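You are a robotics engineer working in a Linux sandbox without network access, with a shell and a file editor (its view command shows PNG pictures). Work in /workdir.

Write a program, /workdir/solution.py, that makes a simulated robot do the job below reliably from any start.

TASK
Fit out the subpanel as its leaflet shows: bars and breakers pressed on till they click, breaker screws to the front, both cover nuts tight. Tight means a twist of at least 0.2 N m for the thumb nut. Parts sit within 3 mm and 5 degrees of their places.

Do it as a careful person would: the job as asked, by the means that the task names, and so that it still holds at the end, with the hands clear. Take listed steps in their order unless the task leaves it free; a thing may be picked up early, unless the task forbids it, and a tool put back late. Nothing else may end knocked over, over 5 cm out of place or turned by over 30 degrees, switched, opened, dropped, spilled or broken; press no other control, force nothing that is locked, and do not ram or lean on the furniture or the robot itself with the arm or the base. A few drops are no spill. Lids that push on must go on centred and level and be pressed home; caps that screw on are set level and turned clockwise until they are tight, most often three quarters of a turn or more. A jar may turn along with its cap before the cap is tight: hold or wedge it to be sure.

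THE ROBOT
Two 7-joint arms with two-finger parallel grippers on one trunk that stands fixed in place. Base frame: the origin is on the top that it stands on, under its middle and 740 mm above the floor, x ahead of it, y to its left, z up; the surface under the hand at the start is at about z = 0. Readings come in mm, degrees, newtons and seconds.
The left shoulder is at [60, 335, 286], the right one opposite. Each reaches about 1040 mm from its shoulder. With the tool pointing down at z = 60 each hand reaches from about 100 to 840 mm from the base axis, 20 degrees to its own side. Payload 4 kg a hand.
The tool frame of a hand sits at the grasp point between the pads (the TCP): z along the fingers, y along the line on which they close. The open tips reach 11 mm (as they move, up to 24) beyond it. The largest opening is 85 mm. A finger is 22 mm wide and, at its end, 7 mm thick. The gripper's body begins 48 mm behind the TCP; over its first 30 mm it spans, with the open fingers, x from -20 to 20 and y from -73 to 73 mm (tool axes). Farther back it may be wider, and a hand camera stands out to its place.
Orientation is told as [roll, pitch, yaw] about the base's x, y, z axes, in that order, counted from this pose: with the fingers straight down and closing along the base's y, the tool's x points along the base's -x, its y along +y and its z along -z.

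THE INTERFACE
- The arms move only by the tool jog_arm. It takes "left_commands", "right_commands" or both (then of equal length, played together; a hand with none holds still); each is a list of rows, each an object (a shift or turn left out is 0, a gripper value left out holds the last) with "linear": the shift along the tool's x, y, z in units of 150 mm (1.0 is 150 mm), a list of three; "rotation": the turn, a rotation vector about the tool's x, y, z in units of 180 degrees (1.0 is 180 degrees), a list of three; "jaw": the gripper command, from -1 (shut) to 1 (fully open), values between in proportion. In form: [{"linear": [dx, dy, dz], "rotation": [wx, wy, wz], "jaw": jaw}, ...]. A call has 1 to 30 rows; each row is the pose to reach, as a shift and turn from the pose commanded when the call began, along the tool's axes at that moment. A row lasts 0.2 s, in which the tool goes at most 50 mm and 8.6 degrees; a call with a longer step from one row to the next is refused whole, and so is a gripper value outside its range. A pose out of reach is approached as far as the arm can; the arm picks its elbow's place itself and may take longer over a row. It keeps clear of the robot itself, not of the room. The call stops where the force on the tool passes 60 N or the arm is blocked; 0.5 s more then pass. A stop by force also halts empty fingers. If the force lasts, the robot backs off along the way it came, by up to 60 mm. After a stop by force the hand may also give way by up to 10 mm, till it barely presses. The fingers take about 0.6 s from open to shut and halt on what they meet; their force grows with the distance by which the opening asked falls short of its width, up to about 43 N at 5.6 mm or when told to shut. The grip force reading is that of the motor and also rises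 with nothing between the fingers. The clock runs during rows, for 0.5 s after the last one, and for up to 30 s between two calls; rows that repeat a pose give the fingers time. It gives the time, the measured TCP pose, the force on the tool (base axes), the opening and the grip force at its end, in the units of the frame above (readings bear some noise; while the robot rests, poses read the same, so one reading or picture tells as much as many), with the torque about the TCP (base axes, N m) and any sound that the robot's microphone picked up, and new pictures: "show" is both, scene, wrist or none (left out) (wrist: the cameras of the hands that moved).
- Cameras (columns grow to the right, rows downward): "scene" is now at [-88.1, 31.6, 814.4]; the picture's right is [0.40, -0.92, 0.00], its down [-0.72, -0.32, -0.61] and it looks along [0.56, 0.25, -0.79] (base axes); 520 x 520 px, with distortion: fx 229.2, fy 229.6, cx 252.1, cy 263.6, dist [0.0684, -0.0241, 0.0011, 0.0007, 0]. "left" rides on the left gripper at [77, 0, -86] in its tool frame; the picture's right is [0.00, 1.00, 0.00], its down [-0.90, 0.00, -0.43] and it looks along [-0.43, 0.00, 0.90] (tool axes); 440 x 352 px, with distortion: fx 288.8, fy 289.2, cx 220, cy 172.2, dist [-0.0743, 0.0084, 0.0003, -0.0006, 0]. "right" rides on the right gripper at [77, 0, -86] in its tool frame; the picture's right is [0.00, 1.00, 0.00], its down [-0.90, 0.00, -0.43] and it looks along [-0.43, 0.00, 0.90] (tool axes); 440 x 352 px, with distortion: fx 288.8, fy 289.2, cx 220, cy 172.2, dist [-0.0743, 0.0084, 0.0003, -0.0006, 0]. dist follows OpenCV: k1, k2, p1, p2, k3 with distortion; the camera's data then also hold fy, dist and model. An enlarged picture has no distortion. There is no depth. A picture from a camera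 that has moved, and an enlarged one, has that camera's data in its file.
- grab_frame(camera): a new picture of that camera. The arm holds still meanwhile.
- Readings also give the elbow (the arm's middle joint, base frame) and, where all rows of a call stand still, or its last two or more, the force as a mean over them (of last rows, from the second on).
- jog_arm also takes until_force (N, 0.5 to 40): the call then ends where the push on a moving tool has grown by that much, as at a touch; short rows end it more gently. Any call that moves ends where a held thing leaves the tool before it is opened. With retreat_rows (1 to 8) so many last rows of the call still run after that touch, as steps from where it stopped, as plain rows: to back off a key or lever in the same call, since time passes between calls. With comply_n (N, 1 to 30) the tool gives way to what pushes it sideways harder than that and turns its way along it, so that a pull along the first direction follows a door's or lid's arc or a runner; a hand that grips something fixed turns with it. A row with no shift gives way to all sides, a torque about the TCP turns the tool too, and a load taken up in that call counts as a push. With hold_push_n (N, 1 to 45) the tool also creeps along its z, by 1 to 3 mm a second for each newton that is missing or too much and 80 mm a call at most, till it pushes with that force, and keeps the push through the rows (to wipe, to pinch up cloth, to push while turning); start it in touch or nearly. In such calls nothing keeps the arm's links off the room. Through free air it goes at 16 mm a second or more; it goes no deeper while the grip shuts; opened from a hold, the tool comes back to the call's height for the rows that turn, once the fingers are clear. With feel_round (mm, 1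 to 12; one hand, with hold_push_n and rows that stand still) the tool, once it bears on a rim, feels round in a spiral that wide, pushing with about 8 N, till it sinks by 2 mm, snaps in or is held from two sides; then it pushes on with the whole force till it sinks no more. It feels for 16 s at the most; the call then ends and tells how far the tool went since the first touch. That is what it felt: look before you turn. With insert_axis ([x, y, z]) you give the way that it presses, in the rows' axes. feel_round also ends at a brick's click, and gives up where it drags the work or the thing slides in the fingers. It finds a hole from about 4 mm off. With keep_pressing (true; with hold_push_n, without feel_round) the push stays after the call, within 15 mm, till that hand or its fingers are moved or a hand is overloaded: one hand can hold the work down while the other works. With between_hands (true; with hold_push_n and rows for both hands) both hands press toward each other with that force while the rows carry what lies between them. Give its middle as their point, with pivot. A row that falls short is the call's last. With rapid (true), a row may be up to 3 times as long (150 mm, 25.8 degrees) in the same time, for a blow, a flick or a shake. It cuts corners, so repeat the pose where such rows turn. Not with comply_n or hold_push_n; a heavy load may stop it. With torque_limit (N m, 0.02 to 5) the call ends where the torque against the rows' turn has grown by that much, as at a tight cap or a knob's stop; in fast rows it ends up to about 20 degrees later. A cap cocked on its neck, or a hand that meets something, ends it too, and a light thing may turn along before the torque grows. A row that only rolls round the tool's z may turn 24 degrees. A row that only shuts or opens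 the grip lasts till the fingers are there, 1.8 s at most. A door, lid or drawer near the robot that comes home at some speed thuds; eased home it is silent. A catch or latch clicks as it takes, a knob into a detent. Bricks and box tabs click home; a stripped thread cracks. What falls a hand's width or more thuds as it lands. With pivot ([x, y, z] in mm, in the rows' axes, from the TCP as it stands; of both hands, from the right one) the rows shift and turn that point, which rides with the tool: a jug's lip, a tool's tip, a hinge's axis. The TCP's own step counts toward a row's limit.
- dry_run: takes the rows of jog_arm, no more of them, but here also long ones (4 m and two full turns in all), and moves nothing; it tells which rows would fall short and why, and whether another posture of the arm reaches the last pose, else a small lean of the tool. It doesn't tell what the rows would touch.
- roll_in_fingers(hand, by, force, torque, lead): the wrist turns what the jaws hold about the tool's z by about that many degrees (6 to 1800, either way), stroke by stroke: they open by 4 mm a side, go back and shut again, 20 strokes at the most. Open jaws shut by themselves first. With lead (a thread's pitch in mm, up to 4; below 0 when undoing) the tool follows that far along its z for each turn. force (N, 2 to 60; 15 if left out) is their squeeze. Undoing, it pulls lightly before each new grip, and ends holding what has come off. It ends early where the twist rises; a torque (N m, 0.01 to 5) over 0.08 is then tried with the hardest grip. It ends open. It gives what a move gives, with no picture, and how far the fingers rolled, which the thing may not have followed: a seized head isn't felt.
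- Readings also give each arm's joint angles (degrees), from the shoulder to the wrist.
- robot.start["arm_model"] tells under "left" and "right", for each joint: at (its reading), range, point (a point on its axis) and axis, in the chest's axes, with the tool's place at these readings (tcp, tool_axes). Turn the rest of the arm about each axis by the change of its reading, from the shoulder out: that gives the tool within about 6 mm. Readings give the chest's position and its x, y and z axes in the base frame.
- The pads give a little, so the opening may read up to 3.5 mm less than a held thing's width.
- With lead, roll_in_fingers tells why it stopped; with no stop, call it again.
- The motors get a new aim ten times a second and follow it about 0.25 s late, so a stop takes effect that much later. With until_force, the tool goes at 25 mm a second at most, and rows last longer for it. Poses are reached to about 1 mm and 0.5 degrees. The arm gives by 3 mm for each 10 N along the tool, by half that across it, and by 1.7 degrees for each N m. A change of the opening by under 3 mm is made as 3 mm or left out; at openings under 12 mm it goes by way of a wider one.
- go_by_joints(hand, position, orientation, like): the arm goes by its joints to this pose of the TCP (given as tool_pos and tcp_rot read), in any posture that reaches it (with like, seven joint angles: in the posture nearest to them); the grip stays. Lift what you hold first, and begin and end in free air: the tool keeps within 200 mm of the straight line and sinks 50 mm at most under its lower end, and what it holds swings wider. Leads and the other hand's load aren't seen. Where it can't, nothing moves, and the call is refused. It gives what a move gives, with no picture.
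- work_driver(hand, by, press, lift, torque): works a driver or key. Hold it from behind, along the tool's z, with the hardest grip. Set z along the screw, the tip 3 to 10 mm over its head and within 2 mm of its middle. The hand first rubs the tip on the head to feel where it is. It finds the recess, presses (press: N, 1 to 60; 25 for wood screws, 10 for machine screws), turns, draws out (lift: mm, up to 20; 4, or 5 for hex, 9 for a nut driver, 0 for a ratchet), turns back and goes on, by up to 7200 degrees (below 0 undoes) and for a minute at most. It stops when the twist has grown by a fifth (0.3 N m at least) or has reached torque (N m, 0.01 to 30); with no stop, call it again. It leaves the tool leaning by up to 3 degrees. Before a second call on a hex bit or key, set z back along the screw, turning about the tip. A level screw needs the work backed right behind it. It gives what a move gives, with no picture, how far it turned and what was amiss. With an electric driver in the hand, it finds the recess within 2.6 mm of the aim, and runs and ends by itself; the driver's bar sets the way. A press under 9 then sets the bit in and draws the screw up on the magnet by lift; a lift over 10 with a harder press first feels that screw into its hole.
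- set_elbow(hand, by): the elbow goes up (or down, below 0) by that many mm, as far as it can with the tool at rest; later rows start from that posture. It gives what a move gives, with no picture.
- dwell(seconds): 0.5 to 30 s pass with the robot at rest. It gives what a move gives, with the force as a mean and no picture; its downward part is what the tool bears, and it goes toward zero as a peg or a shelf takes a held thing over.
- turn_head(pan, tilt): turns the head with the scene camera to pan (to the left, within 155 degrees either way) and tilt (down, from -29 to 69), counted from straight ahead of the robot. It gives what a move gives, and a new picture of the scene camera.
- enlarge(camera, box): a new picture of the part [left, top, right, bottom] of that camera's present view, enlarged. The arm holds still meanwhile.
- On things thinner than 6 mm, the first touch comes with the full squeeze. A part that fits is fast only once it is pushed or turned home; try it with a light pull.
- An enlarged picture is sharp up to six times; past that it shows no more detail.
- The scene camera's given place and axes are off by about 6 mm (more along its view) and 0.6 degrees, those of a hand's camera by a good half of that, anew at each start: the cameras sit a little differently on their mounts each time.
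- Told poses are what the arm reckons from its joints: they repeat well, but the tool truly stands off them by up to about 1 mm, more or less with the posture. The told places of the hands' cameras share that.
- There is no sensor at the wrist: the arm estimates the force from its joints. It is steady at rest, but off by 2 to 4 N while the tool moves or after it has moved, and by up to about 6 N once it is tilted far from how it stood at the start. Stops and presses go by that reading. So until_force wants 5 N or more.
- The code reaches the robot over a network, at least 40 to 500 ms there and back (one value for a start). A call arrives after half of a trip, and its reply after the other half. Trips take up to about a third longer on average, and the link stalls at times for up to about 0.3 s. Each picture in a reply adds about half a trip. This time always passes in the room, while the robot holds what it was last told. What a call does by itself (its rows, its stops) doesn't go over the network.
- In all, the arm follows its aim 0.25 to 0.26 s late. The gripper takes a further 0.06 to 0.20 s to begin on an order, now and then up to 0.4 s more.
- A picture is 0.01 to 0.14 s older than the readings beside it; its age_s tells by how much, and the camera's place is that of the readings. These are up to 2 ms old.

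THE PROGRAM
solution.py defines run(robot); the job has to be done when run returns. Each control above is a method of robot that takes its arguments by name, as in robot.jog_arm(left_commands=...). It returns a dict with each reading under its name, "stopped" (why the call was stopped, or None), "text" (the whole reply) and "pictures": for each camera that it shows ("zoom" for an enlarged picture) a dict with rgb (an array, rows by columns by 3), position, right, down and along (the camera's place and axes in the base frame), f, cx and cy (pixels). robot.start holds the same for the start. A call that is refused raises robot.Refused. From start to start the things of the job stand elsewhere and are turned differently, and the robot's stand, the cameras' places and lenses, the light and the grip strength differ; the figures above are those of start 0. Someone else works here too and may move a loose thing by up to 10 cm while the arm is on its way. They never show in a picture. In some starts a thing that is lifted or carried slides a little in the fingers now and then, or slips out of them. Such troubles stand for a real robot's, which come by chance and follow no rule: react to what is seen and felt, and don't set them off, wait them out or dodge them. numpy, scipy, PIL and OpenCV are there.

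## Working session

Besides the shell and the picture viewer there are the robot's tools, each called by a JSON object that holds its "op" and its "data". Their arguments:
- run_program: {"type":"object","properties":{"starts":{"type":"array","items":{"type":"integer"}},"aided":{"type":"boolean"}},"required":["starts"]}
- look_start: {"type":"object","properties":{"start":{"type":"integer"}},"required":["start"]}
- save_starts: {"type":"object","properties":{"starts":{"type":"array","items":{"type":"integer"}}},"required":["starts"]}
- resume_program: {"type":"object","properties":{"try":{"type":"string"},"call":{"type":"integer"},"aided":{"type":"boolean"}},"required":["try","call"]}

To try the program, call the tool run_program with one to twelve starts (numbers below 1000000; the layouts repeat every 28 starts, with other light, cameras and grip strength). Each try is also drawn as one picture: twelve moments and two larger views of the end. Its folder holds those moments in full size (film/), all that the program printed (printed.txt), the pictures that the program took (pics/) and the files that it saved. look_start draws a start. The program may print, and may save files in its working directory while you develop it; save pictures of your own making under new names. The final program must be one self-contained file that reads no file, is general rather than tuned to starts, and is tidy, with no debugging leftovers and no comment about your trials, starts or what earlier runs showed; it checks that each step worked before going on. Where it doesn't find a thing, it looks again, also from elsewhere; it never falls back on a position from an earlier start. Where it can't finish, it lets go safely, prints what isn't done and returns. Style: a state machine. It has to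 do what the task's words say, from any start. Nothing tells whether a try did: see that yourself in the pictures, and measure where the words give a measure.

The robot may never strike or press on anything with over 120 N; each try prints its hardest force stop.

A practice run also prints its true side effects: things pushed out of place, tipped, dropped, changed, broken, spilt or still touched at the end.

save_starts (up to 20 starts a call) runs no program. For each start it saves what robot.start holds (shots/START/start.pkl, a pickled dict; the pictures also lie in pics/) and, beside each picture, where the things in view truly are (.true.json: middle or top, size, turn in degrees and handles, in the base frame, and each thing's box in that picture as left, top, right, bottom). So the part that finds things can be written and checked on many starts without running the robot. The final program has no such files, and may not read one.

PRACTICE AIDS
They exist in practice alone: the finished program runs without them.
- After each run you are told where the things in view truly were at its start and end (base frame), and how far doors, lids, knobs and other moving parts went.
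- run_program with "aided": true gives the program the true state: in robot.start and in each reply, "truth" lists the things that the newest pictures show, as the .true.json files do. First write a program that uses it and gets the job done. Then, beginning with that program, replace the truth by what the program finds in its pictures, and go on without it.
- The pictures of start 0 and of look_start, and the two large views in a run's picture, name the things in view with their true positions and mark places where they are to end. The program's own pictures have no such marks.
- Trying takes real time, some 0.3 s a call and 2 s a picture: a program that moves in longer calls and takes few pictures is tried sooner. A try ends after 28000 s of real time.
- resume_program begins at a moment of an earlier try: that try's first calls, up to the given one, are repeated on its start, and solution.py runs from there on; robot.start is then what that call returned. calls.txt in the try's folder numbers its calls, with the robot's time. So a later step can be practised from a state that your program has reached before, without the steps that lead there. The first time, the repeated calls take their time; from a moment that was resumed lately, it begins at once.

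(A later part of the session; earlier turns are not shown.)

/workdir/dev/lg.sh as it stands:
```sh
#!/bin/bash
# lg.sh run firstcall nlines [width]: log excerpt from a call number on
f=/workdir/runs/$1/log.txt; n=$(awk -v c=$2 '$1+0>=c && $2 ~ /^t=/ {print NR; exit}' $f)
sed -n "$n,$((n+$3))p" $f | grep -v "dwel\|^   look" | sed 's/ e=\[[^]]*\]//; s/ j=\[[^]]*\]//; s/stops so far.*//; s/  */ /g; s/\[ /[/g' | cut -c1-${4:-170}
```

{"op": "run_program", "data": {"starts": [18,19,4,0]}}

```text
start 18: the program ran to its end; ended at 1965 s after 755 calls; force stops 0; side effects: none; picture: runs/030_start18/film.png
truly, at the start (base frame, mm): cable grommet middle [673.0, 434.0, 14.0], turned -148.0 degrees; cable grommet middle [671.0, 349.0, 14.0], turned -151.0 degrees; cable grommet middle [508.0, 423.0, 14.0], turned -148.0 degrees; subpanel cover middle [213.0, 236.0, 12.0], turned -91.0 degrees; neutral bar middle [390.0, 323.0, 12.0], turned -159.0 degrees; ground bar middle [576.0, 337.0, 12.0], turned -176.0 degrees; main breaker middle [790.0, 142.0, 34.0], turned 168.0 degrees; red double breaker middle [831.0, 376.0, 34.0], turned -177.0 degrees; yellow breaker middle [887.0, 250.0, 34.0], turned 172.0 degrees; yellow breaker middle [735.0, 313.0, 34.0], turned 173.0 degrees; white breaker middle [962.0, 144.0, 34.0], turned 154.0 degrees; blue breaker middle [798.0, 243.0, 34.0], turned 176.0 degrees; white breaker middle [922.0, 397.0, 34.0], turned 170.0 degrees; yellow breaker middle [863.0, 130.0, 34.0], turned 170.0 degrees; blue breaker middle [988.0, 239.0, 34.0], turned -163.0 degrees; blue breaker middle [910.0, 154.0, 34.0], turned -179.0 degrees
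truly, at the end (base frame, mm): cable grommet middle [440.0, 303.0, 42.0], turned -180.0 degrees; cable grommet middle [550.0, 303.0, 42.0], turned 180.0 degrees; cable grommet middle [660.0, 304.0, 42.0], turned 180.0 degrees; subpanel cover middle [550.0, 215.0, 68.0], turned -180.0 degrees; neutral bar middle [615.0, 268.0, 34.0], turned -180.0 degrees; ground bar middle [485.0, 268.0, 34.0], turned -180.0 degrees; main breaker middle [664.0, 193.0, 48.0], turned 180.0 degrees; red double breaker middle [626.0, 193.0, 48.0], turned 180.0 degrees; yellow breaker middle [579.0, 193.0, 48.0], turned -180.0 degrees; yellow breaker middle [502.0, 193.0, 48.0], turned 180.0 degrees; white breaker middle [522.0, 193.0, 48.0], turned 180.0 degrees; blue breaker middle [541.0, 193.0, 48.0], turned 180.0 degrees; white breaker middle [560.0, 193.0, 48.0], turned 180.0 degrees; yellow breaker middle [598.0, 193.0, 48.0], turned 180.0 degrees; blue breaker middle [464.0, 193.0, 48.0], turned 180.0 degrees; blue breaker middle [483.0, 193.0, 48.0], turned 180.0 degrees
[drop white tilt -17 call 329 view 65] Trouble in carry: forced
[drop white tilt -21 call 347 view 68] Trouble in carry: forced
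[step 15 call 492 view 95] Trouble in carry: stopped in row 5 (left hand): the held thing left the tool; the commanded pose is now the measured one
[step 16 call 540 view 105] Trouble in carry: stopped in row 5 (left hand): the held thing left the tool; the commanded pose is now the measured one
[drop nut tilt -38 call 653 view 127] Trouble in carry: forced
[drop nut tilt 38 call 699 view 135] Trouble in carry: forced
The subpanel is fitted out.
robot time 1965 real 1559 cpu 100 views 145 calls 755

start 19: the program ran to its end; ended at 1469 s after 664 calls; force stops 0; side effects: none; picture: runs/030_start19/film.png
truly, at the start (base frame, mm): cable grommet middle [688.0, 431.0, 14.0], turned 171.0 degrees; cable grommet middle [633.0, 314.0, 14.0], turned 173.0 degrees; cable grommet middle [603.0, 406.0, 14.0], turned 174.0 degrees; subpanel cover middle [236.0, 253.0, 12.0], turned -87.0 degrees; neutral bar middle [435.0, 343.0, 12.0], turned -155.0 degrees; ground bar middle [593.0, 364.0, 12.0], turned 179.0 degrees; main breaker middle [783.0, 144.0, 34.0], turned 172.0 degrees; red double breaker middle [856.0, 408.0, 34.0], turned 177.0 degrees; yellow breaker middle [912.0, 262.0, 34.0], turned 173.0 degrees; yellow breaker middle [772.0, 366.0, 34.0], turned 168.0 degrees; white breaker middle [1014.0, 242.0, 34.0], turned 165.0 degrees; blue breaker middle [800.0, 241.0, 34.0], turned -165.0 degrees; white breaker middle [917.0, 395.0, 34.0], turned 155.0 degrees; yellow breaker middle [850.0, 155.0, 34.0], turned -168.0 degrees; blue breaker middle [976.0, 143.0, 34.0], turned 152.0 degrees; blue breaker middle [898.0, 157.0, 34.0], turned -175.0 degrees
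truly, at the end (base frame, mm): cable grommet middle [550.0, 304.0, 42.0], turned 180.0 degrees; cable grommet middle [440.0, 303.0, 42.0], turned -180.0 degrees; cable grommet middle [660.0, 304.0, 42.0], turned 180.0 degrees; subpanel cover middle [551.0, 215.0, 68.0], turned -180.0 degrees; neutral bar middle [615.0, 268.0, 34.0], turned 180.0 degrees; ground bar middle [485.0, 268.0, 34.0], turned 180.0 degrees; main breaker middle [664.0, 193.0, 48.0], turned -180.0 degrees; red double breaker middle [626.0, 193.0, 48.0], turned 180.0 degrees; yellow breaker middle [502.0, 193.0, 48.0], turned -180.0 degrees; yellow breaker middle [598.0, 193.0, 48.0], turned 180.0 degrees; white breaker middle [522.0, 193.0, 48.0], turned 180.0 degrees; blue breaker middle [541.0, 193.0, 48.0], turned 180.0 degrees; white breaker middle [560.0, 193.0, 48.0], turned 180.0 degrees; yellow breaker middle [579.0, 193.0, 48.0], turned -180.0 degrees; blue breaker middle [464.0, 193.0, 48.0], turned 180.0 degrees; blue breaker middle [483.0, 193.0, 48.0], turned 180.0 degrees
[drop white tilt -20 call 305 view 62] Trouble in carry: forced
[drop white tilt -21 call 323 view 65] Trouble in carry: forced
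[step 12 call 334 view 66] Trouble in inspect: the arm fell short of its aim
[drop nut tilt 28 call 566 view 106] Trouble in carry: forced
[drop nut tilt -37 call 630 view 117] Trouble in carry: forced
The subpanel is fitted out.
robot time 1469 real 1229 cpu 96 views 123 calls 664

start 4: the program ran to its end; ended at 1530 s after 689 calls; force stops 0; side effects: none; picture: runs/030_start4/film.png
truly, at the start (base frame, mm): cable grommet middle [740.0, 348.0, 14.0], turned -172.0 degrees; cable grommet middle [639.0, 404.0, 14.0], turned 154.0 degrees; cable grommet middle [517.0, 431.0, 14.0], turned -158.0 degrees; subpanel cover middle [257.0, 259.0, 12.0], turned -96.0 degrees; neutral bar middle [463.0, 335.0, 12.0], turned -169.0 degrees; ground bar middle [597.0, 329.0, 12.0], turned 166.0 degrees; main breaker middle [735.0, 102.0, 34.0], turned 155.0 degrees; red double breaker middle [854.0, 373.0, 34.0], turned 166.0 degrees; yellow breaker middle [884.0, 255.0, 34.0], turned -179.0 degrees; yellow breaker middle [790.0, 354.0, 34.0], turned 168.0 degrees; white breaker middle [979.0, 101.0, 34.0], turned 164.0 degrees; blue breaker middle [796.0, 255.0, 34.0], turned -170.0 degrees; white breaker middle [924.0, 351.0, 34.0], turned 178.0 degrees; yellow breaker middle [842.0, 111.0, 34.0], turned -177.0 degrees; blue breaker middle [959.0, 197.0, 34.0], turned -166.0 degrees; blue breaker middle [914.0, 122.0, 34.0], turned -179.0 degrees
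truly, at the end (base frame, mm): cable grommet middle [440.0, 303.0, 42.0], turned -180.0 degrees; cable grommet middle [550.0, 304.0, 42.0], turned -180.0 degrees; cable grommet middle [660.0, 303.0, 42.0], turned -180.0 degrees; subpanel cover middle [550.0, 216.0, 68.0], turned 180.0 degrees; neutral bar middle [615.0, 268.0, 34.0], turned -180.0 degrees; ground bar middle [485.0, 268.0, 34.0], turned 180.0 degrees; main breaker middle [664.0, 193.0, 48.0], turned -180.0 degrees; red double breaker middle [626.0, 193.0, 48.0], turned -180.0 degrees; yellow breaker middle [502.0, 193.0, 48.0], turned 180.0 degrees; yellow breaker middle [598.0, 193.0, 48.0], turned -180.0 degrees; white breaker middle [521.0, 193.0, 48.0], turned -180.0 degrees; blue breaker middle [540.0, 193.0, 48.0], turned 180.0 degrees; white breaker middle [560.0, 193.0, 48.0], turned -180.0 degrees; yellow breaker middle [579.0, 193.0, 48.0], turned -180.0 degrees; blue breaker middle [464.0, 193.0, 48.0], turned -180.0 degrees; blue breaker middle [483.0, 193.0, 48.0], turned -180.0 degrees
[drop white tilt -20 call 317 view 65] Trouble in carry: forced
[drop blue tilt -18 call 429 view 86] Trouble in carry: forced
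[drop nut tilt -34 call 576 view 112] Trouble in carry: forced
[step 19 call 585 view 115] Trouble in grasp: the nut lies the other way up
[drop nut tilt -18 call 657 view 128] Trouble in carry: forced
The subpanel is fitted out.
robot time 1530 real 1291 cpu 93 views 134 calls 689

start 0: the program ran to its end; ended at 1597 s after 677 calls; force stops 0; side effects: none; picture: runs/030_start0/film.png
truly, at the start (base frame, mm): cable grommet middle [610.0, 326.0, 14.0], turned 166.0 degrees; cable grommet middle [665.0, 412.0, 14.0], turned 178.0 degrees; cable grommet middle [610.0, 439.0, 14.0], turned -169.0 degrees; subpanel cover middle [249.0, 231.0, 12.0], turned -92.0 degrees; neutral bar middle [467.0, 355.0, 12.0], turned -176.0 degrees; ground bar middle [622.0, 373.0, 12.0], turned 175.0 degrees; main breaker middle [736.0, 127.0, 34.0], turned -177.0 degrees; red double breaker middle [835.0, 385.0, 34.0], turned -166.0 degrees; yellow breaker middle [912.0, 273.0, 34.0], turned 155.0 degrees; yellow breaker middle [727.0, 325.0, 34.0], turned -178.0 degrees; white breaker middle [978.0, 160.0, 34.0], turned 176.0 degrees; blue breaker middle [799.0, 250.0, 34.0], turned -174.0 degrees; white breaker middle [907.0, 392.0, 34.0], turned -171.0 degrees; yellow breaker middle [824.0, 123.0, 34.0], turned 163.0 degrees; blue breaker middle [979.0, 265.0, 34.0], turned 152.0 degrees; blue breaker middle [923.0, 104.0, 34.0], turned 149.0 degrees
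truly, at the end (base frame, mm): cable grommet middle [440.0, 303.0, 42.0], turned 180.0 degrees; cable grommet middle [550.0, 304.0, 42.0], turned 180.0 degrees; cable grommet middle [660.0, 303.0, 42.0], turned -180.0 degrees; subpanel cover middle [551.0, 215.0, 68.0], turned 180.0 degrees; neutral bar middle [615.0, 268.0, 34.0], turned 180.0 degrees; ground bar middle [485.0, 268.0, 34.0], turned 180.0 degrees; main breaker middle [664.0, 193.0, 48.0], turned 180.0 degrees; red double breaker middle [626.0, 193.0, 48.0], turned 180.0 degrees; yellow breaker middle [579.0, 193.0, 48.0], turned -180.0 degrees; yellow breaker middle [502.0, 193.0, 48.0], turned -180.0 degrees; white breaker middle [522.0, 193.0, 48.0], turned 180.0 degrees; blue breaker middle [541.0, 193.0, 48.0], turned 180.0 degrees; white breaker middle [560.0, 193.0, 48.0], turned -180.0 degrees; yellow breaker middle [598.0, 193.0, 48.0], turned 180.0 degrees; blue breaker middle [464.0, 193.0, 48.0], turned 180.0 degrees; blue breaker middle [483.0, 193.0, 48.0], turned -180.0 degrees
[drop white tilt -20 call 305 view 62] Trouble in carry: forced
[drop blue tilt -21 call 434 view 86] Trouble in carry: forced
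[step 18 call 554 view 107] Trouble in carry: stopped in row 5 (left hand): the held thing left the tool; the commanded pose is now the measured one
[drop nut tilt -28 call 595 view 115] Trouble in carry: forced
[step 19 call 604 view 118] Trouble in grasp: the nut has moved
[drop nut tilt -37 call 645 view 126] Trouble in carry: forced
The subpanel is fitted out.
robot time 1597 real 1324 cpu 97 views 132 calls 677
```

```bash
cd /workdir; cp dev/p*.py bak/; for s in 18 19 4 0; do echo == $s; awk '/FORCED DROP/{on=1} on&&/FORCED|plan |TROUBLE|take_in v[0-9]*_search.*new \[.[a-z]/{if($0!=last)print; last=$0} /^(release|tighten)/{on=0}' runs/030_start$s/log.txt | awk '{k=$1 $2 $3 $4; if (k!=p || $1!="plan") print; p=k}' | sed 's/  */ /g; s/fallen=True//; s/gone.*//' | cut -c1-130; done; dev/lg.sh 030_start19 324 16 260
```

```text
== 18
FORCED DROP white tilt -17
 take_in v066_search 2.4s  new ['white [969. 115. -0.] -11 up1.0 s0.87'] 
 plan set down white [969.3 115.4 -0.1] yaw -11 w 44/58 spin -11 lean [ -9.4 -49.2] to [727.3 403.9]
FORCED DROP white tilt -21
 take_in v069_search 3.9s  new ['white [979. 110. 9.] 38 up0.0 s0.77', 'blue [899. 157. -0.] -19 up1.0 s0.76'] 
 plan set down blue [899.3 157.3 -0.1] yaw -19 w 44/58 spin -19 lean [-11.5 -32.9] to [709.3 421.9]
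 plan set down white [979.5 110.1 9. ] yaw 79 w 44/58 spin -11 lean [ -8. -39.2] to [421.2 368.3]
 plan fit white [421.2 368.3 -0.1] yaw -0 w 44/58 spin -0 lean [-0. 0.] to [520.5 193.2]
 plan fit white [418.7 370. -0.3] yaw -0 w 44/58 spin -0 lean [-0.1 0.3] to [520.5 193.2]
FORCED DROP nut tilt -38
 take_in v128_search 1.4s  new ['nut [438. 380. -0.] -0 up1.0 s0.85'] 
 plan fit nut [437.7 379.5 -0. ] yaw -0 w 26/40 spin -0 lean [0. 0.] to [696.1 260. ]
 plan fit nut [437.9 379.7 -0. ] yaw -0 w 26/40 spin -0 lean [-0. -0.] to [696.1 260. ]
FORCED DROP nut tilt 38
 take_in v136_search 0.9s  new ['nut [488. 319. -0.] -0 up1.0 s0.96'] 
 plan set down nut [488.5 319.1 -0. ] yaw -0 w 26/40 spin -90 lean [-10. -0.] to [493.3 386.2]
 plan fit nut [493.3 386.2 -0.1] yaw -0 w 26/40 spin -0 lean [-0. 0.] to [402.1 260.4]
 plan fit nut [492.3 386.4 -0. ] yaw -0 w 26/40 spin -0 lean [-0. -0.] to [402.1 260.4]
== 19
FORCED DROP white tilt -20
 take_in v063_search 4.2s  new ['white [1025. 233. -0.] -12 up1.0 s0.87'] 
 plan set down white [1025.2 233.1 -0. ] yaw -12 w 44/58 spin -12 lean [-11.9 -53.9] to [728.1 421.2]
FORCED DROP white tilt -21
 take_in v066_search 3.4s  new ['white [1032. 218. -0.] -10 up1.0 s0.90'] 
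 plan set down white [1031.7 217.8 -0. ] yaw -10 w 44/58 spin -10 lean [-10. -54.3] to [728.1 421.2]
 TROUBLE the arm fell short of its aim
 plan set down white [1031.7 217.8 -0. ] yaw -10 w 44/58 spin -10 lean [-10. -54.3] to [728.1 421.2]
 plan fit white [728.1 421.2 -0.1] yaw -45 w 44/58 spin -45 lean [-0.2 -0.2] to [521.9 191.9]
 plan fit white [728.4 421.2 -0.2] yaw -45 w 44/58 spin -45 lean [-0.1 -0. ] to [521.9 191.9]
FORCED DROP nut tilt 28
 take_in v107_search 1.4s  new ['nut [508. 399. 13.] 179 up0.0 s0.69'] 
 plan set down nut [508.1 398.6 12.6] yaw 179 w 26/40 spin -1 lean [ 0.4 25. ] to [512.1 402.9]
 plan fit nut [512.1 402.9 -0.7] yaw 90 w 26/40 spin 0 lean [-0.2 -0.2] to [697.2 259.4]
 plan fit nut [508.8 404.1 -0. ] yaw 90 w 26/40 spin 0 lean [ 0. -0.] to [697.2 259.4]
FORCED DROP nut tilt -37
 take_in v118_search 3.0s  new ['nut [566. 345. -0.] 0 up1.0 s0.81'] 
 plan fit nut [566.2 344.7 -0. ] yaw 0 w 26/40 spin 90 lean [ 0. -0.] to [403.2 258.9]
 plan fit nut [565.5 344.3 -0.1] yaw 0 w 26/40 spin 90 lean [0. 0.] to [403.2 258.9]
== 4
FORCED DROP white tilt -20
 take_in v066_search 2.6s  new ['blue [908. 124. -0.] -9 up1.0 s0.84', 'white [986. 102. 9.] 27 up0.0 s0.79'] 
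 plan set down blue [907.8 123.6 -0.1] yaw -9 w 44/58 spin -9 lean [ -5.2 -34.4] to [708.4 423.2]
 plan set down white [986.7 101.5 9. ] yaw 89 w 44/58 spin -15 lean [-10.2 -38.7] to [384.7 367.7]
 plan fit white [384.7 367.7 0.2] yaw 0 w 44/58 spin 0 lean [0. 0.] to [520.9 193.3]
 plan fit white [384.5 367.6 -0.1] yaw 0 w 44/58 spin 0 lean [-0.1 0.1] to [520.9 193.3]
FORCED DROP blue tilt -18
 take_in v087_search 2.1s  new ['blue [969. 192. -0.] 12 up1.0 s0.86'] 
 plan set down blue [969.3 192.5 -0. ] yaw 12 w 44/58 spin 12 lean [ 10.4 -48.8] to [726.5 405.2]
 plan fit blue [726.5 405.2 0. ] yaw -45 w 44/58 spin -45 lean [0. 0.] to [463.7 193.1]
 plan fit blue [727. 406.7 -0.1] yaw -44 w 44/58 spin -44 lean [-0. 0.1] to [463.7 193.1]
FORCED DROP nut tilt -34
 take_in v113_search 2.4s  new ['nut [437. 380. -0.] -0 up1.0 s0.98'] 
 plan fit nut [437. 379.6 -0.1] yaw -0 w 26/40 spin -0 lean [-0. 0.] to [696.2 261.1]
 plan fit nut [437.9 380. -0. ] yaw 0 w 26/40 spin 0 lean [0. 0.] to [696.2 261.1]
 TROUBLE the nut lies the other way up
 plan fit nut [467.4 423.1 -0. ] yaw -0 w 26/40 spin -0 lean [-0. 0.] to [696.2 261.1]
 plan fit nut [467.8 422.6 -0. ] yaw -0 w 26/40 spin -0 lean [-0. -0.] to [696.2 261.1]
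FORCED DROP nut tilt -18
 take_in v129_search 2.9s  new ['nut [358. 391. -0.] 0 up1.0 s0.82'] 
 plan fit nut [358.3 391.5 -0. ] yaw 0 w 26/40 spin 0 lean [-0. 0.] to [402.2 259.8]
 plan fit nut [358.6 390.7 -0. ] yaw 0 w 26/40 spin 0 lean [0. 0.] to [402.2 259.8]
== 0
FORCED DROP white tilt -20
 take_in v063_search 5.4s  new ['blue [917. 102. -0.] -22 up1.0 s0.82', 'white [990. 161. 9.] -49 up0.0 s0.72'] 
 plan set down blue [917.5 102.2 -0. ] yaw -22 w 44/58 spin -22 lean [-15.2 -37.1] to [690.3 367.8]
 plan set down white [988.4 161.2 9.1] yaw 73 w 44/58 spin -4 lean [ -2.8 -39.9] to [420.3 366.6]
 plan fit white [420.3 366.6 0.3] yaw 0 w 44/58 spin 0 lean [ 0.1 -0. ] to [520.5 192. ]
 plan fit white [418.5 364.4 0.1] yaw 1 w 44/58 spin 1 lean [-0. 0.2] to [520.5 192. ]
FORCED DROP blue tilt -21
 take_in v087_search 2.0s  new ['blue [987. 246. -0.] -22 up1.0 s0.89'] 
 plan set down blue [986.9 245.8 -0.1] yaw -22 w 44/58 spin -22 lean [-18.8 -46.5] to [726.1 404. ]
 plan fit blue [726.1 404. 0.5] yaw -45 w 44/58 spin -45 lean [ 0.1 -0. ] to [463.3 191.8]
 plan fit blue [727. 403.5 -0.1] yaw -45 w 44/58 spin -45 lean [-0.1 -0. ] to [463.3 191.8]
FORCED DROP nut tilt -28
 take_in v116_search 2.9s  new ['nut [369. 351. -0.] -0 up1.0 s0.84'] 
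 plan fit nut [369.2 350.6 -0. ] yaw -0 w 26/40 spin -30 lean [0. 0.] to [695.7 259.7]
 plan fit nut [369.3 349.8 -0. ] yaw 0 w 26/40 spin -30 lean [-0. -0.] to [695.7 259.7]
 TROUBLE the nut has moved
 plan fit nut [369.3 349.8 -0. ] yaw 0 w 26/40 spin -60 lean [-0. -0.] to [695.7 259.7]
 plan fit nut [349. 259.3 0. ] yaw -0 w 26/40 spin -0 lean [0. 0.] to [695.7 259.7]
 plan fit nut [348.8 259.8 -0. ] yaw -2 w 26/40 spin -2 lean [-0. -0.] to [695.7 259.7]
FORCED DROP nut tilt -37
 take_in v127_search 1.0s  new ['nut [442. 423. -0.] 0 up1.0 s0.82'] 
 plan fit nut [441.6 422.7 -0. ] yaw 0 w 26/40 spin 0 lean [-0. -0.] to [401.7 258.4]
 plan fit nut [441.9 422.5 -0. ] yaw -0 w 26/40 spin -0 lean [-0. -0.] to [401.7 258.4]
 324 t=544 jog_3 p=[1012.8 235.6 121.8] s=-12 l=[-15. -70.] F=[-0.7 0.8 0.8] w=55.9 g=0.1 
search [white #12] t=544 effort=10
 325 t=548 jog_12 p=[779.6 334.8 370.4] s=-0 l=[-0. -45.] F=[-0.8 1.2 -0.5] w=55.9 g=0.0 
 326 t=548 go_b p=[780.6 335.3 370.3] s=-0 l=[-0. -45.] F=[-0.6 1.3 -0.9] w=55.9 g=0.1 
 327 t=550 jog_7 p=[868.6 259.4 222.6] s=-0 l=[0. -40.] F=[0.4 1.3 -2.5] w=84.8 g=0.1 
 take_in v066_search 3.4s fallen=True new ['white [1032. 218. -0.] -10 up1.0 s0.90'] gone [] missing {}
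choose [white #12] t=552 effort=10
 plan set down white [1031.7 217.8 -0. ] yaw -10 w 44/58 spin -10 lean [-10. -54.3] to [728.1 421.2]
inspect [white #12] t=552 effort=11
 330 t=558 jog_7 p=[1023.7 219.1 122.1] s=-10 l=[-10. -55.] F=[-1.1 1.8 0.9] w=84.8 g=0.0 
 331 t=559 jog_2 p=[1021.9 219.5 109.8] s=-11 l=[-10. -54.] F=[-1.1 0.7 -0.2] w=84.8 g=0.1 
 332 t=562 jog_12 p=[779. 334.8 369.4] s=-0 l=[-0. -45.] F=[0.4 1.1 0.8] w=84.8 g=0.1 
 333 t=563 go_b p=[780.1 334.1 369.9] s=-0 l=[-0. -45.] F=[0. 0.5 0.8] w=84.8 g=0.0 
 334 t=566 jog_12 p=[1024.3 220.6 122.7] s=-10 l=[-10. -55.] F=[-1.1 1.5 0.7] w=84.8 g=0.1 
 TROUBLE the arm fell short of its aim
```

```bash
cd /workdir/dev; cat build.sh; wc -l p*.py; cat p1.py p2.py
```

```text
#!/bin/bash
# build.sh [extra dev files]: concatenates the parts into solution.py
cd /workdir/dev; cat p[0-9].py "$@" > ../solution.py; python -m py_compile ../solution.py && wc -l ../solution.py
  253 p1.py
  177 p2.py
  272 p3.py
  188 p4.py
  457 p5.py
  413 p6.py
 1760 total
from collections import Counter, namedtuple
from contextlib import suppress
from functools import lru_cache
from itertools import chain, compress, islice, product
from types import SimpleNamespace

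import cv2
import numpy as np
from scipy.optimize import least_squares
from scipy.spatial.transform import Rotation


# ---------------------------------------------------------------- poses (4 x 4, mm)

def pose(at=(0, 0, 0), turn=(0, 0, 0)):
    """Pose from a place and a rotation vector in degrees, or a rotation matrix."""
    T = np.eye(4)
    turn = np.asarray(turn, float)
    T[:3, :3] = turn if turn.ndim == 2 else cv2.Rodrigues(np.radians(turn))[0]
    T[:3, 3] = at
    return T


def flat(x, y, yaw, z=0.0):
    return pose((x, y, z), (0, 0, yaw))


def inv(T):
    return pose(-T[:3, :3].T @ T[:3, 3], T[:3, :3].T)


def apply(T, points):
    return np.asarray(points, float) @ T[:3, :3].T + T[:3, 3]


def turn_of(T):
    return np.degrees(Rotation.from_matrix(T[:3, :3]).as_rotvec())


def yaw_of(T):
    return np.degrees(np.arctan2(T[1, 0], T[0, 0]))


def unit(v):
    return v / (np.linalg.norm(v, axis=-1, keepdims=True) + 1e-12)


def wrap(angle, period=360.0):
    return (angle + period / 2) % period - period / 2


# ---------------------------------------------------------------- shapes

UNKNOWN = (np.nan,) * 3
TABLE = (120, 120, 125)
SIDE_LIGHT = (0.14, 0.04, 0)  # how much lighter a face looks for being turned toward the lamps


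class Shape:
    """A rigid thing made of coloured blocks and upright cylinders, with points along their edges."""

    def __init__(self, shading=0.36, matt=1.0):
        """shading: how much darker its sides look; matt: how far its lightness can be trusted beside its hue."""
        self.shading, self.weights = shading, np.array([matt, 1, 1], np.float32)
        self.low, self.high = np.zeros((0, 3)), np.zeros((0, 3))
        self.colour, self.round = np.zeros((0, 3)), np.zeros(0, bool)
        self.points, self.along = np.zeros((0, 3)), np.zeros((0, 3))

    def _solid(self, low, high, colour, is_round):
        self.low, self.high = np.vstack([self.low, low]), np.vstack([self.high, high])
        self.colour, self.round = np.vstack([self.colour, colour]), np.append(self.round, is_round)

    def _edge(self, points, along):
        self.points = np.vstack([self.points, points])
        self.along = np.vstack([self.along, np.broadcast_to(along, points.shape)])

    def block(self, xs, ys, zs, colour, step=2.5, edges='all'):
        """edges: 'all', 'top' or None, for those that are tracked."""
        span = np.array([sorted(xs), sorted(ys), sorted(zs)], float)
        self._solid(span[:, 0], span[:, 1], colour, False)
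        for axis in {'all': (0, 1, 2), 'top': (0, 1), None: ()}[edges]:
            count = int(round((span[axis, 1] - span[axis, 0]) / step))
            a, b = [k for k in range(3) if k != axis]
            for i, j in ((0, 1), (1, 1), (0, 0), (1, 0))[:2 if edges == 'top' else 4]:
                points = np.zeros((count, 3))
                points[:, axis] = np.interp(np.arange(count) + 0.5, (0, max(count, 1)), span[axis])
                points[:, a], points[:, b] = span[a, i], span[b, j]
                self._edge(points, np.eye(3)[axis])

    def label(self, xs, ys, z, colour, step=2.5):
        self.block(xs, ys, (z - 0.02, z), colour, step, 'top')

    def disc(self, x, y, radius, zs, colour, count=16):
        self._solid((x - radius, y - radius, zs[0]), (x + radius, y + radius, zs[1]), colour, True)
        a = np.arange(count) * 2 * np.pi / max(count, 1)
        self._edge(np.c_[x + radius * np.cos(a), y + radius * np.sin(a), 0 * a + zs[1]],
                   np.c_[-np.sin(a), np.cos(a), 0 * a])

    def corners(self, margin=0):
        return np.array(list(product(*zip(self.low.min(0) - margin, self.high.max(0) + margin))))

    def cast(self, origin, rays):
        """Distance, colour and surface normal where rays from one origin first meet the shape."""
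        rays = np.where(np.abs(rays) < 1e-9, 1e-9, rays)
        a, b = (self.low - origin) / rays[:, None], (self.high - origin) / rays[:, None]
        enter, leave = np.minimum(a, b), np.maximum(a, b)
        if self.round.any():
            off = origin[:2] - (self.low + self.high)[self.round, :2] / 2
            radius = (self.high - self.low)[self.round, 0] / 2
            square = (rays[:, :2] ** 2).sum(1)[:, None]
            mid = -(rays[:, :2] @ off.T) / square
            half = mid ** 2 - ((off ** 2).sum(1) - radius ** 2) / square
            half = np.where(half > 0, np.sqrt(np.abs(half)), -1.0)
            enter[:, self.round, :2] = (mid - half)[..., None]
            leave[:, self.round, :2] = (mid + half)[..., None]
        near = enter.max(2)
        near[(near > leave.min(2)) | (near < 0)] = np.inf
        rows, first = np.arange(len(rays)), near.argmin(1)
        normal = -np.eye(3)[enter[rows, first].argmax(1)] * np.sign(rays)
        return near[rows, first], self.colour[first], normal


def cast(things, origin, rays):
    """Distance and expected colour along rays into a scene of (shape, pose) pairs on the table."""
    distance = np.where(rays[:, 2] < -1e-3, -origin[2] / np.minimum(rays[:, 2], -1e-3), 1e4)
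    colour = np.tile(np.array(TABLE, float), (len(rays), 1))
    for shape, T in things:
        start, local = apply(inv(T), origin), rays @ T[:3, :3]
        a, b = ((corner - start) / (local + 1e-12) for corner in (shape.low.min(0), shape.high.max(0)))
        near = np.flatnonzero(np.minimum(a, b).max(1) <= np.maximum(a, b).min(1) + 1e-6)
        if len(near):
            d, c, n = shape.cast(start, local[near])
            hit = d < distance[near]
            distance[near[hit]] = d[hit]
            n = n[hit] @ T[:3, :3].T
            colour[near[hit]] = c[hit] * (1 - shape.shading * np.clip(1 - n[:, 2], 0, 1) + n @ SIDE_LIGHT)[:, None]
    return distance, colour * daylight(things, origin + rays * distance[:, None])[:, None]


def daylight(things, points):
    """The share of the light that reaches points beside the things that stand on the table."""
    share = np.ones(len(points))
    for shape, T in things:
        if T[2, 3] < 3 and T[2, 2] > 0.99:
            local, low, high = apply(inv(T), points), shape.low.min(0), shape.high.max(0)
            gap = np.linalg.norm((local - local.clip(low, high))[:, :2], axis=1)
            height, half = np.maximum(high[2] - local[:, 2], 1e-6), (high - low)[:2].mean() / 2
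            share *= 1 - 0.27 * (gap > 0.01) * (1 - gap / np.hypot(gap, height)) * half / np.hypot(gap + 8, half)
    return share


# ---------------------------------------------------------------- pictures

class View:
    """A picture without distortion, and the pose of the camera that took it."""

    def __init__(self, picture, mount, hand, grey=None):
        self.hand = hand
        self.focal, self.centre = picture['f'], np.array([picture['cx'], picture['cy']]) - 0.5
        rgb = picture['rgb']
        if picture.get('dist') is not None:
            K = np.array([[self.focal, 0, self.centre[0]], [0, picture['fy'], self.centre[1]], [0, 0, 1]])
            square = K.copy()
            square[1, 1] = self.focal
            rgb = cv2.undistort(rgb, K, np.asarray(picture['dist'], float), None, square)
        self.rgb = rgb.astype(np.float32)
        self.size = np.array(rgb.shape[1::-1])
        u, _, vt = np.linalg.svd(np.array([picture['right'], picture['down'], picture['along']]).T)
        self.told = pose(picture['position'], u @ vt)
        self.set_mount(mount)
        self.grey = np.median(self.rgb[:rgb.shape[0] * 2 // 3:4, ::4].reshape(-1, 3), 0) if grey is None else grey

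    def set_mount(self, mount):
        self.pose = self.told @ mount
        self.origin = self.pose[:3, 3]

    def project(self, points):
        local = (np.asarray(points, float) - self.origin) @ self.pose[:3, :3]
        return self.centre + self.focal * local[..., :2] / np.maximum(local[..., 2:], 1e-3)

    def rays(self, pixels):
        xy = (np.asarray(pixels, float) - self.centre) / self.focal
        return unit(np.concatenate([xy, np.ones_like(xy[..., :1])], -1) @ self.pose[:3, :3].T)

    def on_level(self, pixels, z):
        rays = self.rays(pixels)
        return self.origin + rays * (z - self.origin[2]) / rays[..., 2:]

    def shows(self, pixels, margin=2):
        return ((pixels > margin) & (pixels < self.size - 1 - margin)).all(-1)

    def sample(self, pixels):
        grid = pixels.reshape(len(pixels), -1, 2).astype(np.float32)
        colours = cv2.remap(self.rgb, grid, None, cv2.INTER_LINEAR, borderMode=cv2.BORDER_REPLICATE)
        return colours.reshape(pixels.shape[:-1] + (3,))

    def laid_flat(self, grid, cell):
        """The picture's features at a grid of points, blank where the hand hides them."""
        pixels = self.project(grid)
        blur = 0.4 * cell * self.focal / max(self.origin[2] - grid[0, 0, 2], 50)
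        image = features(cv2.GaussianBlur(self.rgb, (0, 0), blur), self.grey)
        for shape, T in self.hand:
            for low, high in zip(shape.low, shape.high):
                outline = self.project(apply(T, list(product(*zip(low, high))))).clip(-3000, 3000)
                cv2.fillConvexPoly(image, cv2.convexHull(outline.astype(np.int32)), (0, 0, 0))
        return cv2.remap(image, pixels.astype(np.float32), None, cv2.INTER_LINEAR)


class Edges:
    """The edge points of a shape that a view should show, each with the step in colour expected across it."""

    def __init__(self, view, shape, T, others):
        points = apply(T, shape.points)
        pixels = view.project(points)
        index = np.flatnonzero(view.shows(pixels, 4))
        points, pixels = points[index], pixels[index]
        along = view.project(points + 0.1 * shape.along[index] @ T[:3, :3].T) - pixels
        across = unit(along)[:, ::-1] * (1, -1)
        distance = np.linalg.norm(points - view.origin, axis=1)
        scale = view.focal / np.maximum((points - view.origin) @ view.pose[:3, 2], 1.0)
        aside = across * np.maximum(0.6 * scale, 1.2)[:, None]
        d, c = cast([(shape, T)] + others, view.origin, view.rays(np.vstack([pixels, pixels - aside, pixels + aside])))
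        d, (_, before, after) = d[:len(index)], c.reshape(3, -1, 3)
        step = np.nan_to_num(after - before)
        step -= (1 - shape.weights[0]) * step.mean(1, keepdims=True)
        keep = (d > distance - 0.5) & (np.linalg.norm(step, axis=1) > 14)
        keep &= np.linalg.norm(along, axis=1) > 0.025 * scale
        self.view, self.index = view, index[keep]
        self.points = shape.points[self.index]
        self.across, self.scale, self.step = across[keep], scale[keep], unit(step[keep])

    def find(self, T, reach):
        """Looks for each edge within reach (mm) of where the pose puts it."""
        pixels = self.view.project(apply(T, self.points))
        half = int(np.clip(reach * np.median(self.scale), 2, 40)) + 2
        offsets = np.arange(-half, half + 1)
        line = pixels[:, None] + offsets[:, None] * self.across[:, None]
        along = (self.across[:, ::-1] * (1, -1) * np.clip(0.3 * self.scale, 0.5, 1.5)[:, None])[:, None]
        profile = sum(self.view.sample(line + k * along) for k in (-2, -1, 0, 1, 2)) / 5
        profile = (profile * self.step[:, None]).sum(2)
        slope = cv2.GaussianBlur(np.gradient(profile, axis=1), (5, 1), 0.9)
        peak = (slope[:, 1:-1] >= slope[:, :-2]) & (slope[:, 1:-1] > slope[:, 2:]) & self.view.shows(line[:, 1:-1], 1)
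        near = np.exp(-0.5 * (offsets[1:-1] / half) ** 2 * 2.5)
        rows, best = np.arange(len(pixels)), (np.sqrt(np.abs(slope[:, 1:-1])) * (slope[:, 1:-1] > 0) * peak * near).argmax(1) + 1
        a, b, c = slope[rows, best - 1], slope[rows, best], slope[rows, best + 1]
        shift = offsets[best] + np.clip(0.5 * (a - c) / np.minimum(a - 2 * b + c, -1e-6), -1, 1)
        self.found = pixels + shift[:, None] * self.across
        self.weight = np.clip((b - 1.5) / 8, 0, 1) * peak[rows, best - 1]

    def misses(self, T, points=None):
        """How far (mm) each edge was found from where the pose puts it."""
        pixels = self.view.project(apply(T, self.points if points is None else points))
        return ((pixels - self.found) * self.across).sum(1) / self.scale


# ---------------------------------------------------------------- the kit
# Frames of the box and of the parts in it: x toward slot 1, y to the front, z up from the foot.

BLACK, WHITE, BRASS, RAIL = (81, 82, 87), (215, 215, 218), (176, 152, 92), (88, 88, 88)
CAPS = {'main': (101, 101, 102), 'red': (190, 90, 93), 'yellow': (203, 186, 92), 'white': (205, 205, 208),
        'blue': (78, 117, 182), 'blank': (168, 173, 186)}
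SLOTS = ['main', 'main', 'red', 'red', 'yellow', 'yellow', 'white', 'blue', 'white',
         'yellow', 'blue', 'blue', 'yellow', 'blank']
UPRIGHT = (0, 0, 1)
PITCH = 19.05
RIM = 56.0


def slot_x(index):
    return (6.5 - index) * PITCH


def box_shape():
    s, wall = Shape(0.5), (170, 182, 195)
    s.block((-165, 165), (-90, 90), (0, 4.4), (140, 150, 162), edges=None)
    s.block((-165, 165), (-90, -87.4), (0, RIM), wall, 6)
    s.block((-165, 165), (87.4, 90), (0, 28), wall, 6, 'top')
    for xs in ((-165, -123.2), (-96.8, -13.2), (13.2, 96.8), (123.2, 165)):
        s.block(xs, (87.4, 90), (28, RIM), wall, 3)
    for side in (-1, 1):
        s.block((side * 165, side * 162.4), (-90, 90), (0, RIM), wall, 6)
        s.disc(side * 147, 45, 4.5, (0, RIM), (190, 198, 210), 0)
        s.disc(side * 147, 45, 2.0, (0, 69.4), (235, 238, 245), 10)
        s.label((side * 36.9, side * 93.1), (45.9, 60.1), 4.45, WHITE, 3)
        for x in (23, 107):
            s.disc(side * x, 53, 7.0, (0, 22), (105, 107, 108), 16)
            s.disc(side * x, 53, 1.75, (0, 31), (125, 127, 128), 0)
    s.block((-137.9, 137.9), (-64.4, 20.5), (0, 14.4), RAIL, edges=None)
    s.block((-137.9, 137.9), (16.25, 20.5), (0, 21.7), RAIL, edges=None)
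    s.block((-137.9, 137.9), (-64.4, -60.25), (0, 21.7), RAIL, edges=None)
    s.label((-133.6, 133.6), (-30.15, 0.15), 14.5, WHITE, 4)
    s.label((-134.2, 134.2), (-54.1, -32), 14.5, (215, 145, 100), 4)
    for index, name in enumerate(SLOTS):
        x = slot_x(index)
        if name != 'white':
            s.label((x - 8.45, x + 8.45), (-15.7, -1.2), 14.55, (62, 64, 72) if name == 'main' else CAPS[name], 4)
        s.block((x - 0.85, x + 0.85), (-51.7, -34.3), (14.5, 24), (215, 145, 100), edges=None)
    return s


def breaker_shape(name, poles):
    s, extra = Shape(), PITCH / 2 * (poles - 1)
    s.block((-9.1 - extra, 9.1 + extra), (-37.45, 37.45), (0, 40.1), BLACK)
    s.block((-9.1 - extra, 9.1 + extra), (-21.95, 21.95), (40.1, 58), CAPS[name], 2)
    s.label((-7.85 - extra, 7.85 + extra), (6.4, 19.6), 58.05, WHITE, 2)
    for x in set() if name == 'blank' else {-extra, extra}:
        s.label((x - 5, x + 5), (-19.05, 1), 58.05, BLACK, 2)
        s.block((x - 3.7, x + 3.7), (-8.8, -2.2), (58, 66.6), BLACK, 2)
        s.disc(x, 30.1, 4.1, (40.1, 40.6), BRASS, 12)
    if poles == 2:
        s.block((-extra, extra), (-8, -3), (62, 66), BLACK, edges=None)
    return s


def grommet_shape():
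    s, rubber = Shape(0.55), (82, 82, 89)
    s.block((-12.5, 12.5), (-2.05, 2.05), (0, 27), rubber, 1.3)
    s.block((-15.5, 15.5), (-2.05, 2.05), (0, 0.1), (45, 45, 48), edges=None)
    for side in (-1, 1):
        s.block((-15.95, 15.95), (side * 2.05, side * 6.45), (0, 27), rubber, 1.3)
    return s


def bar_shape(base, metal, matt):
    s = Shape(0.3, matt)
    s.block((-55.1, 55.1), (-7.6, 7.6), (0, 13.1), base, 2)
    s.block((-47.9, 47.9), (-7.5, 7.5), (13, 13.15), np.multiply(base, 0.8), edges=None)
    s.block((-47.9, 47.9), (-4.4, 4.4), (13.1, 22.1), metal, 1.5, 'top')
    for k in range(8):
        s.disc((k - 3.5) * 12, 0, 3.3, (22.1, 22.5), (180, 180, 188), 10)
    return s


def nut_shape():
    s = Shape(0.04, 0.15)
    s.disc(0, 0, 6, (0, 0.01), BRASS, 20)
    s.disc(0, 0, 6, (0, 5), BRASS, 0)
    s.disc(0, 0, 12.6, (4.6, 4.9), BRASS, 40)
    s.disc(0, 0, 12.1, (4.6, 16), BRASS, 40)
    s.disc(0, 0, 3.0, (0, 16.05), (40, 30, 15), 20)
    s.disc(0, 0, 3.0, (-0.05, -0.04), (40, 30, 15), 20)
    return s


def cover_shape():
    s, paint = Shape(), (170, 180, 192)
    s.block((-166, 166), (1.8, 91), (0, 2.3), paint, 4, 'top')
    s.block((-166, 166), (-91, -45.8), (0, 2.3), paint, 4, 'top')
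    for side in (-1, 1):
        s.block((side * 166, side * 135.4), (-45.8, 1.8), (0, 2.3), paint, 4, 'top')
        s.disc(side * 147, 45, 3.9, (0, 2.35), (90, 90, 95), 12)
    s.label((-132.6, 132.6), (-84.1, -51.7), 2.35, WHITE, 4)
    s.label((30.2, 113.9), (42.4, 68.2), 2.35, (220, 180, 50), 3)
    s.disc(0, 28, 7, (0, 14), RAIL, 0)
    s.disc(0, 28, 10.75, (14, 23.5), RAIL, 24)
    return s


SHAPES = {
    'box': box_shape(), 'grommet': grommet_shape(), 'nut': nut_shape(), 'cover': cover_shape(),
    'neutral bar': bar_shape((190, 190, 193), (155, 157, 168), 1.0), 'ground bar': bar_shape((80, 128, 92), BRASS, 0.4),
    **{name: breaker_shape(name, 2 if name in ('main', 'red') else 1) for name in CAPS}}
PERIOD = {'grommet': 180, 'neutral bar': 180, 'ground bar': 180, 'nut': 1}
FAMILY = {kind: 'breaker' if kind in CAPS else kind.split()[-1] for kind in SHAPES}
SIBLINGS = [('yellow', 'white', 'blue', 'blank'), ('main', 'red'), ('neutral bar', 'ground bar')]


def leaflet():
    """The parts in the leaflet's order, each with its seat in the box."""
    steps = [('grommet', flat(x, 88.7, 0, 28)) for x in (110, 0, -110)]
    steps += [('neutral bar', flat(65, 53, 0, 22)), ('ground bar', flat(-65, 53, 0, 22))]
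    steps += [(SLOTS[int(index)], flat(slot_x(index), -22, 0, 14.4)) for index in (0.5, 2.5, *range(4, 14))]
    return steps + [('cover', flat(0, 0, 0, RIM))] + [('nut', flat(x, 45, 0, RIM + 2.3)) for x in (147, -147)]


@lru_cache(None)
def resting_poses(kind, fallen):
    """The ways a part can lie on the table: upright, and on its sides if it may have fallen."""
    sides = {'breaker': [(0, 90, 0), (0, -90, 0), (90, 0, 0), (-90, 0, 0)], 'grommet': [(90, 0, 0), (0, -90, 0)],
             'bar': [(90, 0, 0), (109, 0, 0)], 'nut': [(0, -35, 0), (0, -90, 0), (0, 180, 0)], 'cover': []}[FAMILY[kind]]
    turns = [pose(turn=turn) for turn in sides * fallen]
    spans = [apply(turn, SHAPES[kind].points) for turn in turns]
    return [np.eye(4)] + [pose((*-(span.min(0) + span.max(0))[:2] / 2, -span[:, 2].min())) @ turn
                          for turn, span in zip(turns, spans)]


def rest_near(kind, T):
    return max(resting_poses(kind, True), key=lambda rest: rest[2, :3] @ T[2, :3])


def next_rest(kind, up):
    """How a part is to be put down next: upright, or on its rim if it is a nut that lies on its head."""
    return resting_poses(kind, True)[2 if kind == 'nut' and up[2] < -0.5 else 0]


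def up_in(T):
    """Which way is up in a part's own frame, coarsely."""
    return tuple(np.round(T[2, :3] * 4) / 4)


class Part:
    """A loose part, where and how well it was last seen, and the grasps on it that have failed."""

    def __init__(self, kind, T, score=1.0):
        self.kind, self.pose, self.score, self.failed = kind, T, score, []

    @property
    def shape(self):
        return SHAPES[self.kind]

    @property
    def claim(self):
        """Its standing against another part seen in the same place; any yellow patch looks much like a nut."""
        return self.score * (0.7 if self.kind == 'nut' else 1)

    @property
    def upright(self):
        return up_in(self.pose) == UPRIGHT

    @property
    def grasps(self):
        return grasps(self.kind, up_in(self.pose))

    @property
    def middle(self):
        return apply(self.pose, self.shape.corners().mean(0))

    def core(self, size):
        """A cloud of points along its edges, shrunk toward its middle."""
        return (self.middle + size * (apply(self.pose, self.shape.points[::2]) - self.middle))[None]
```

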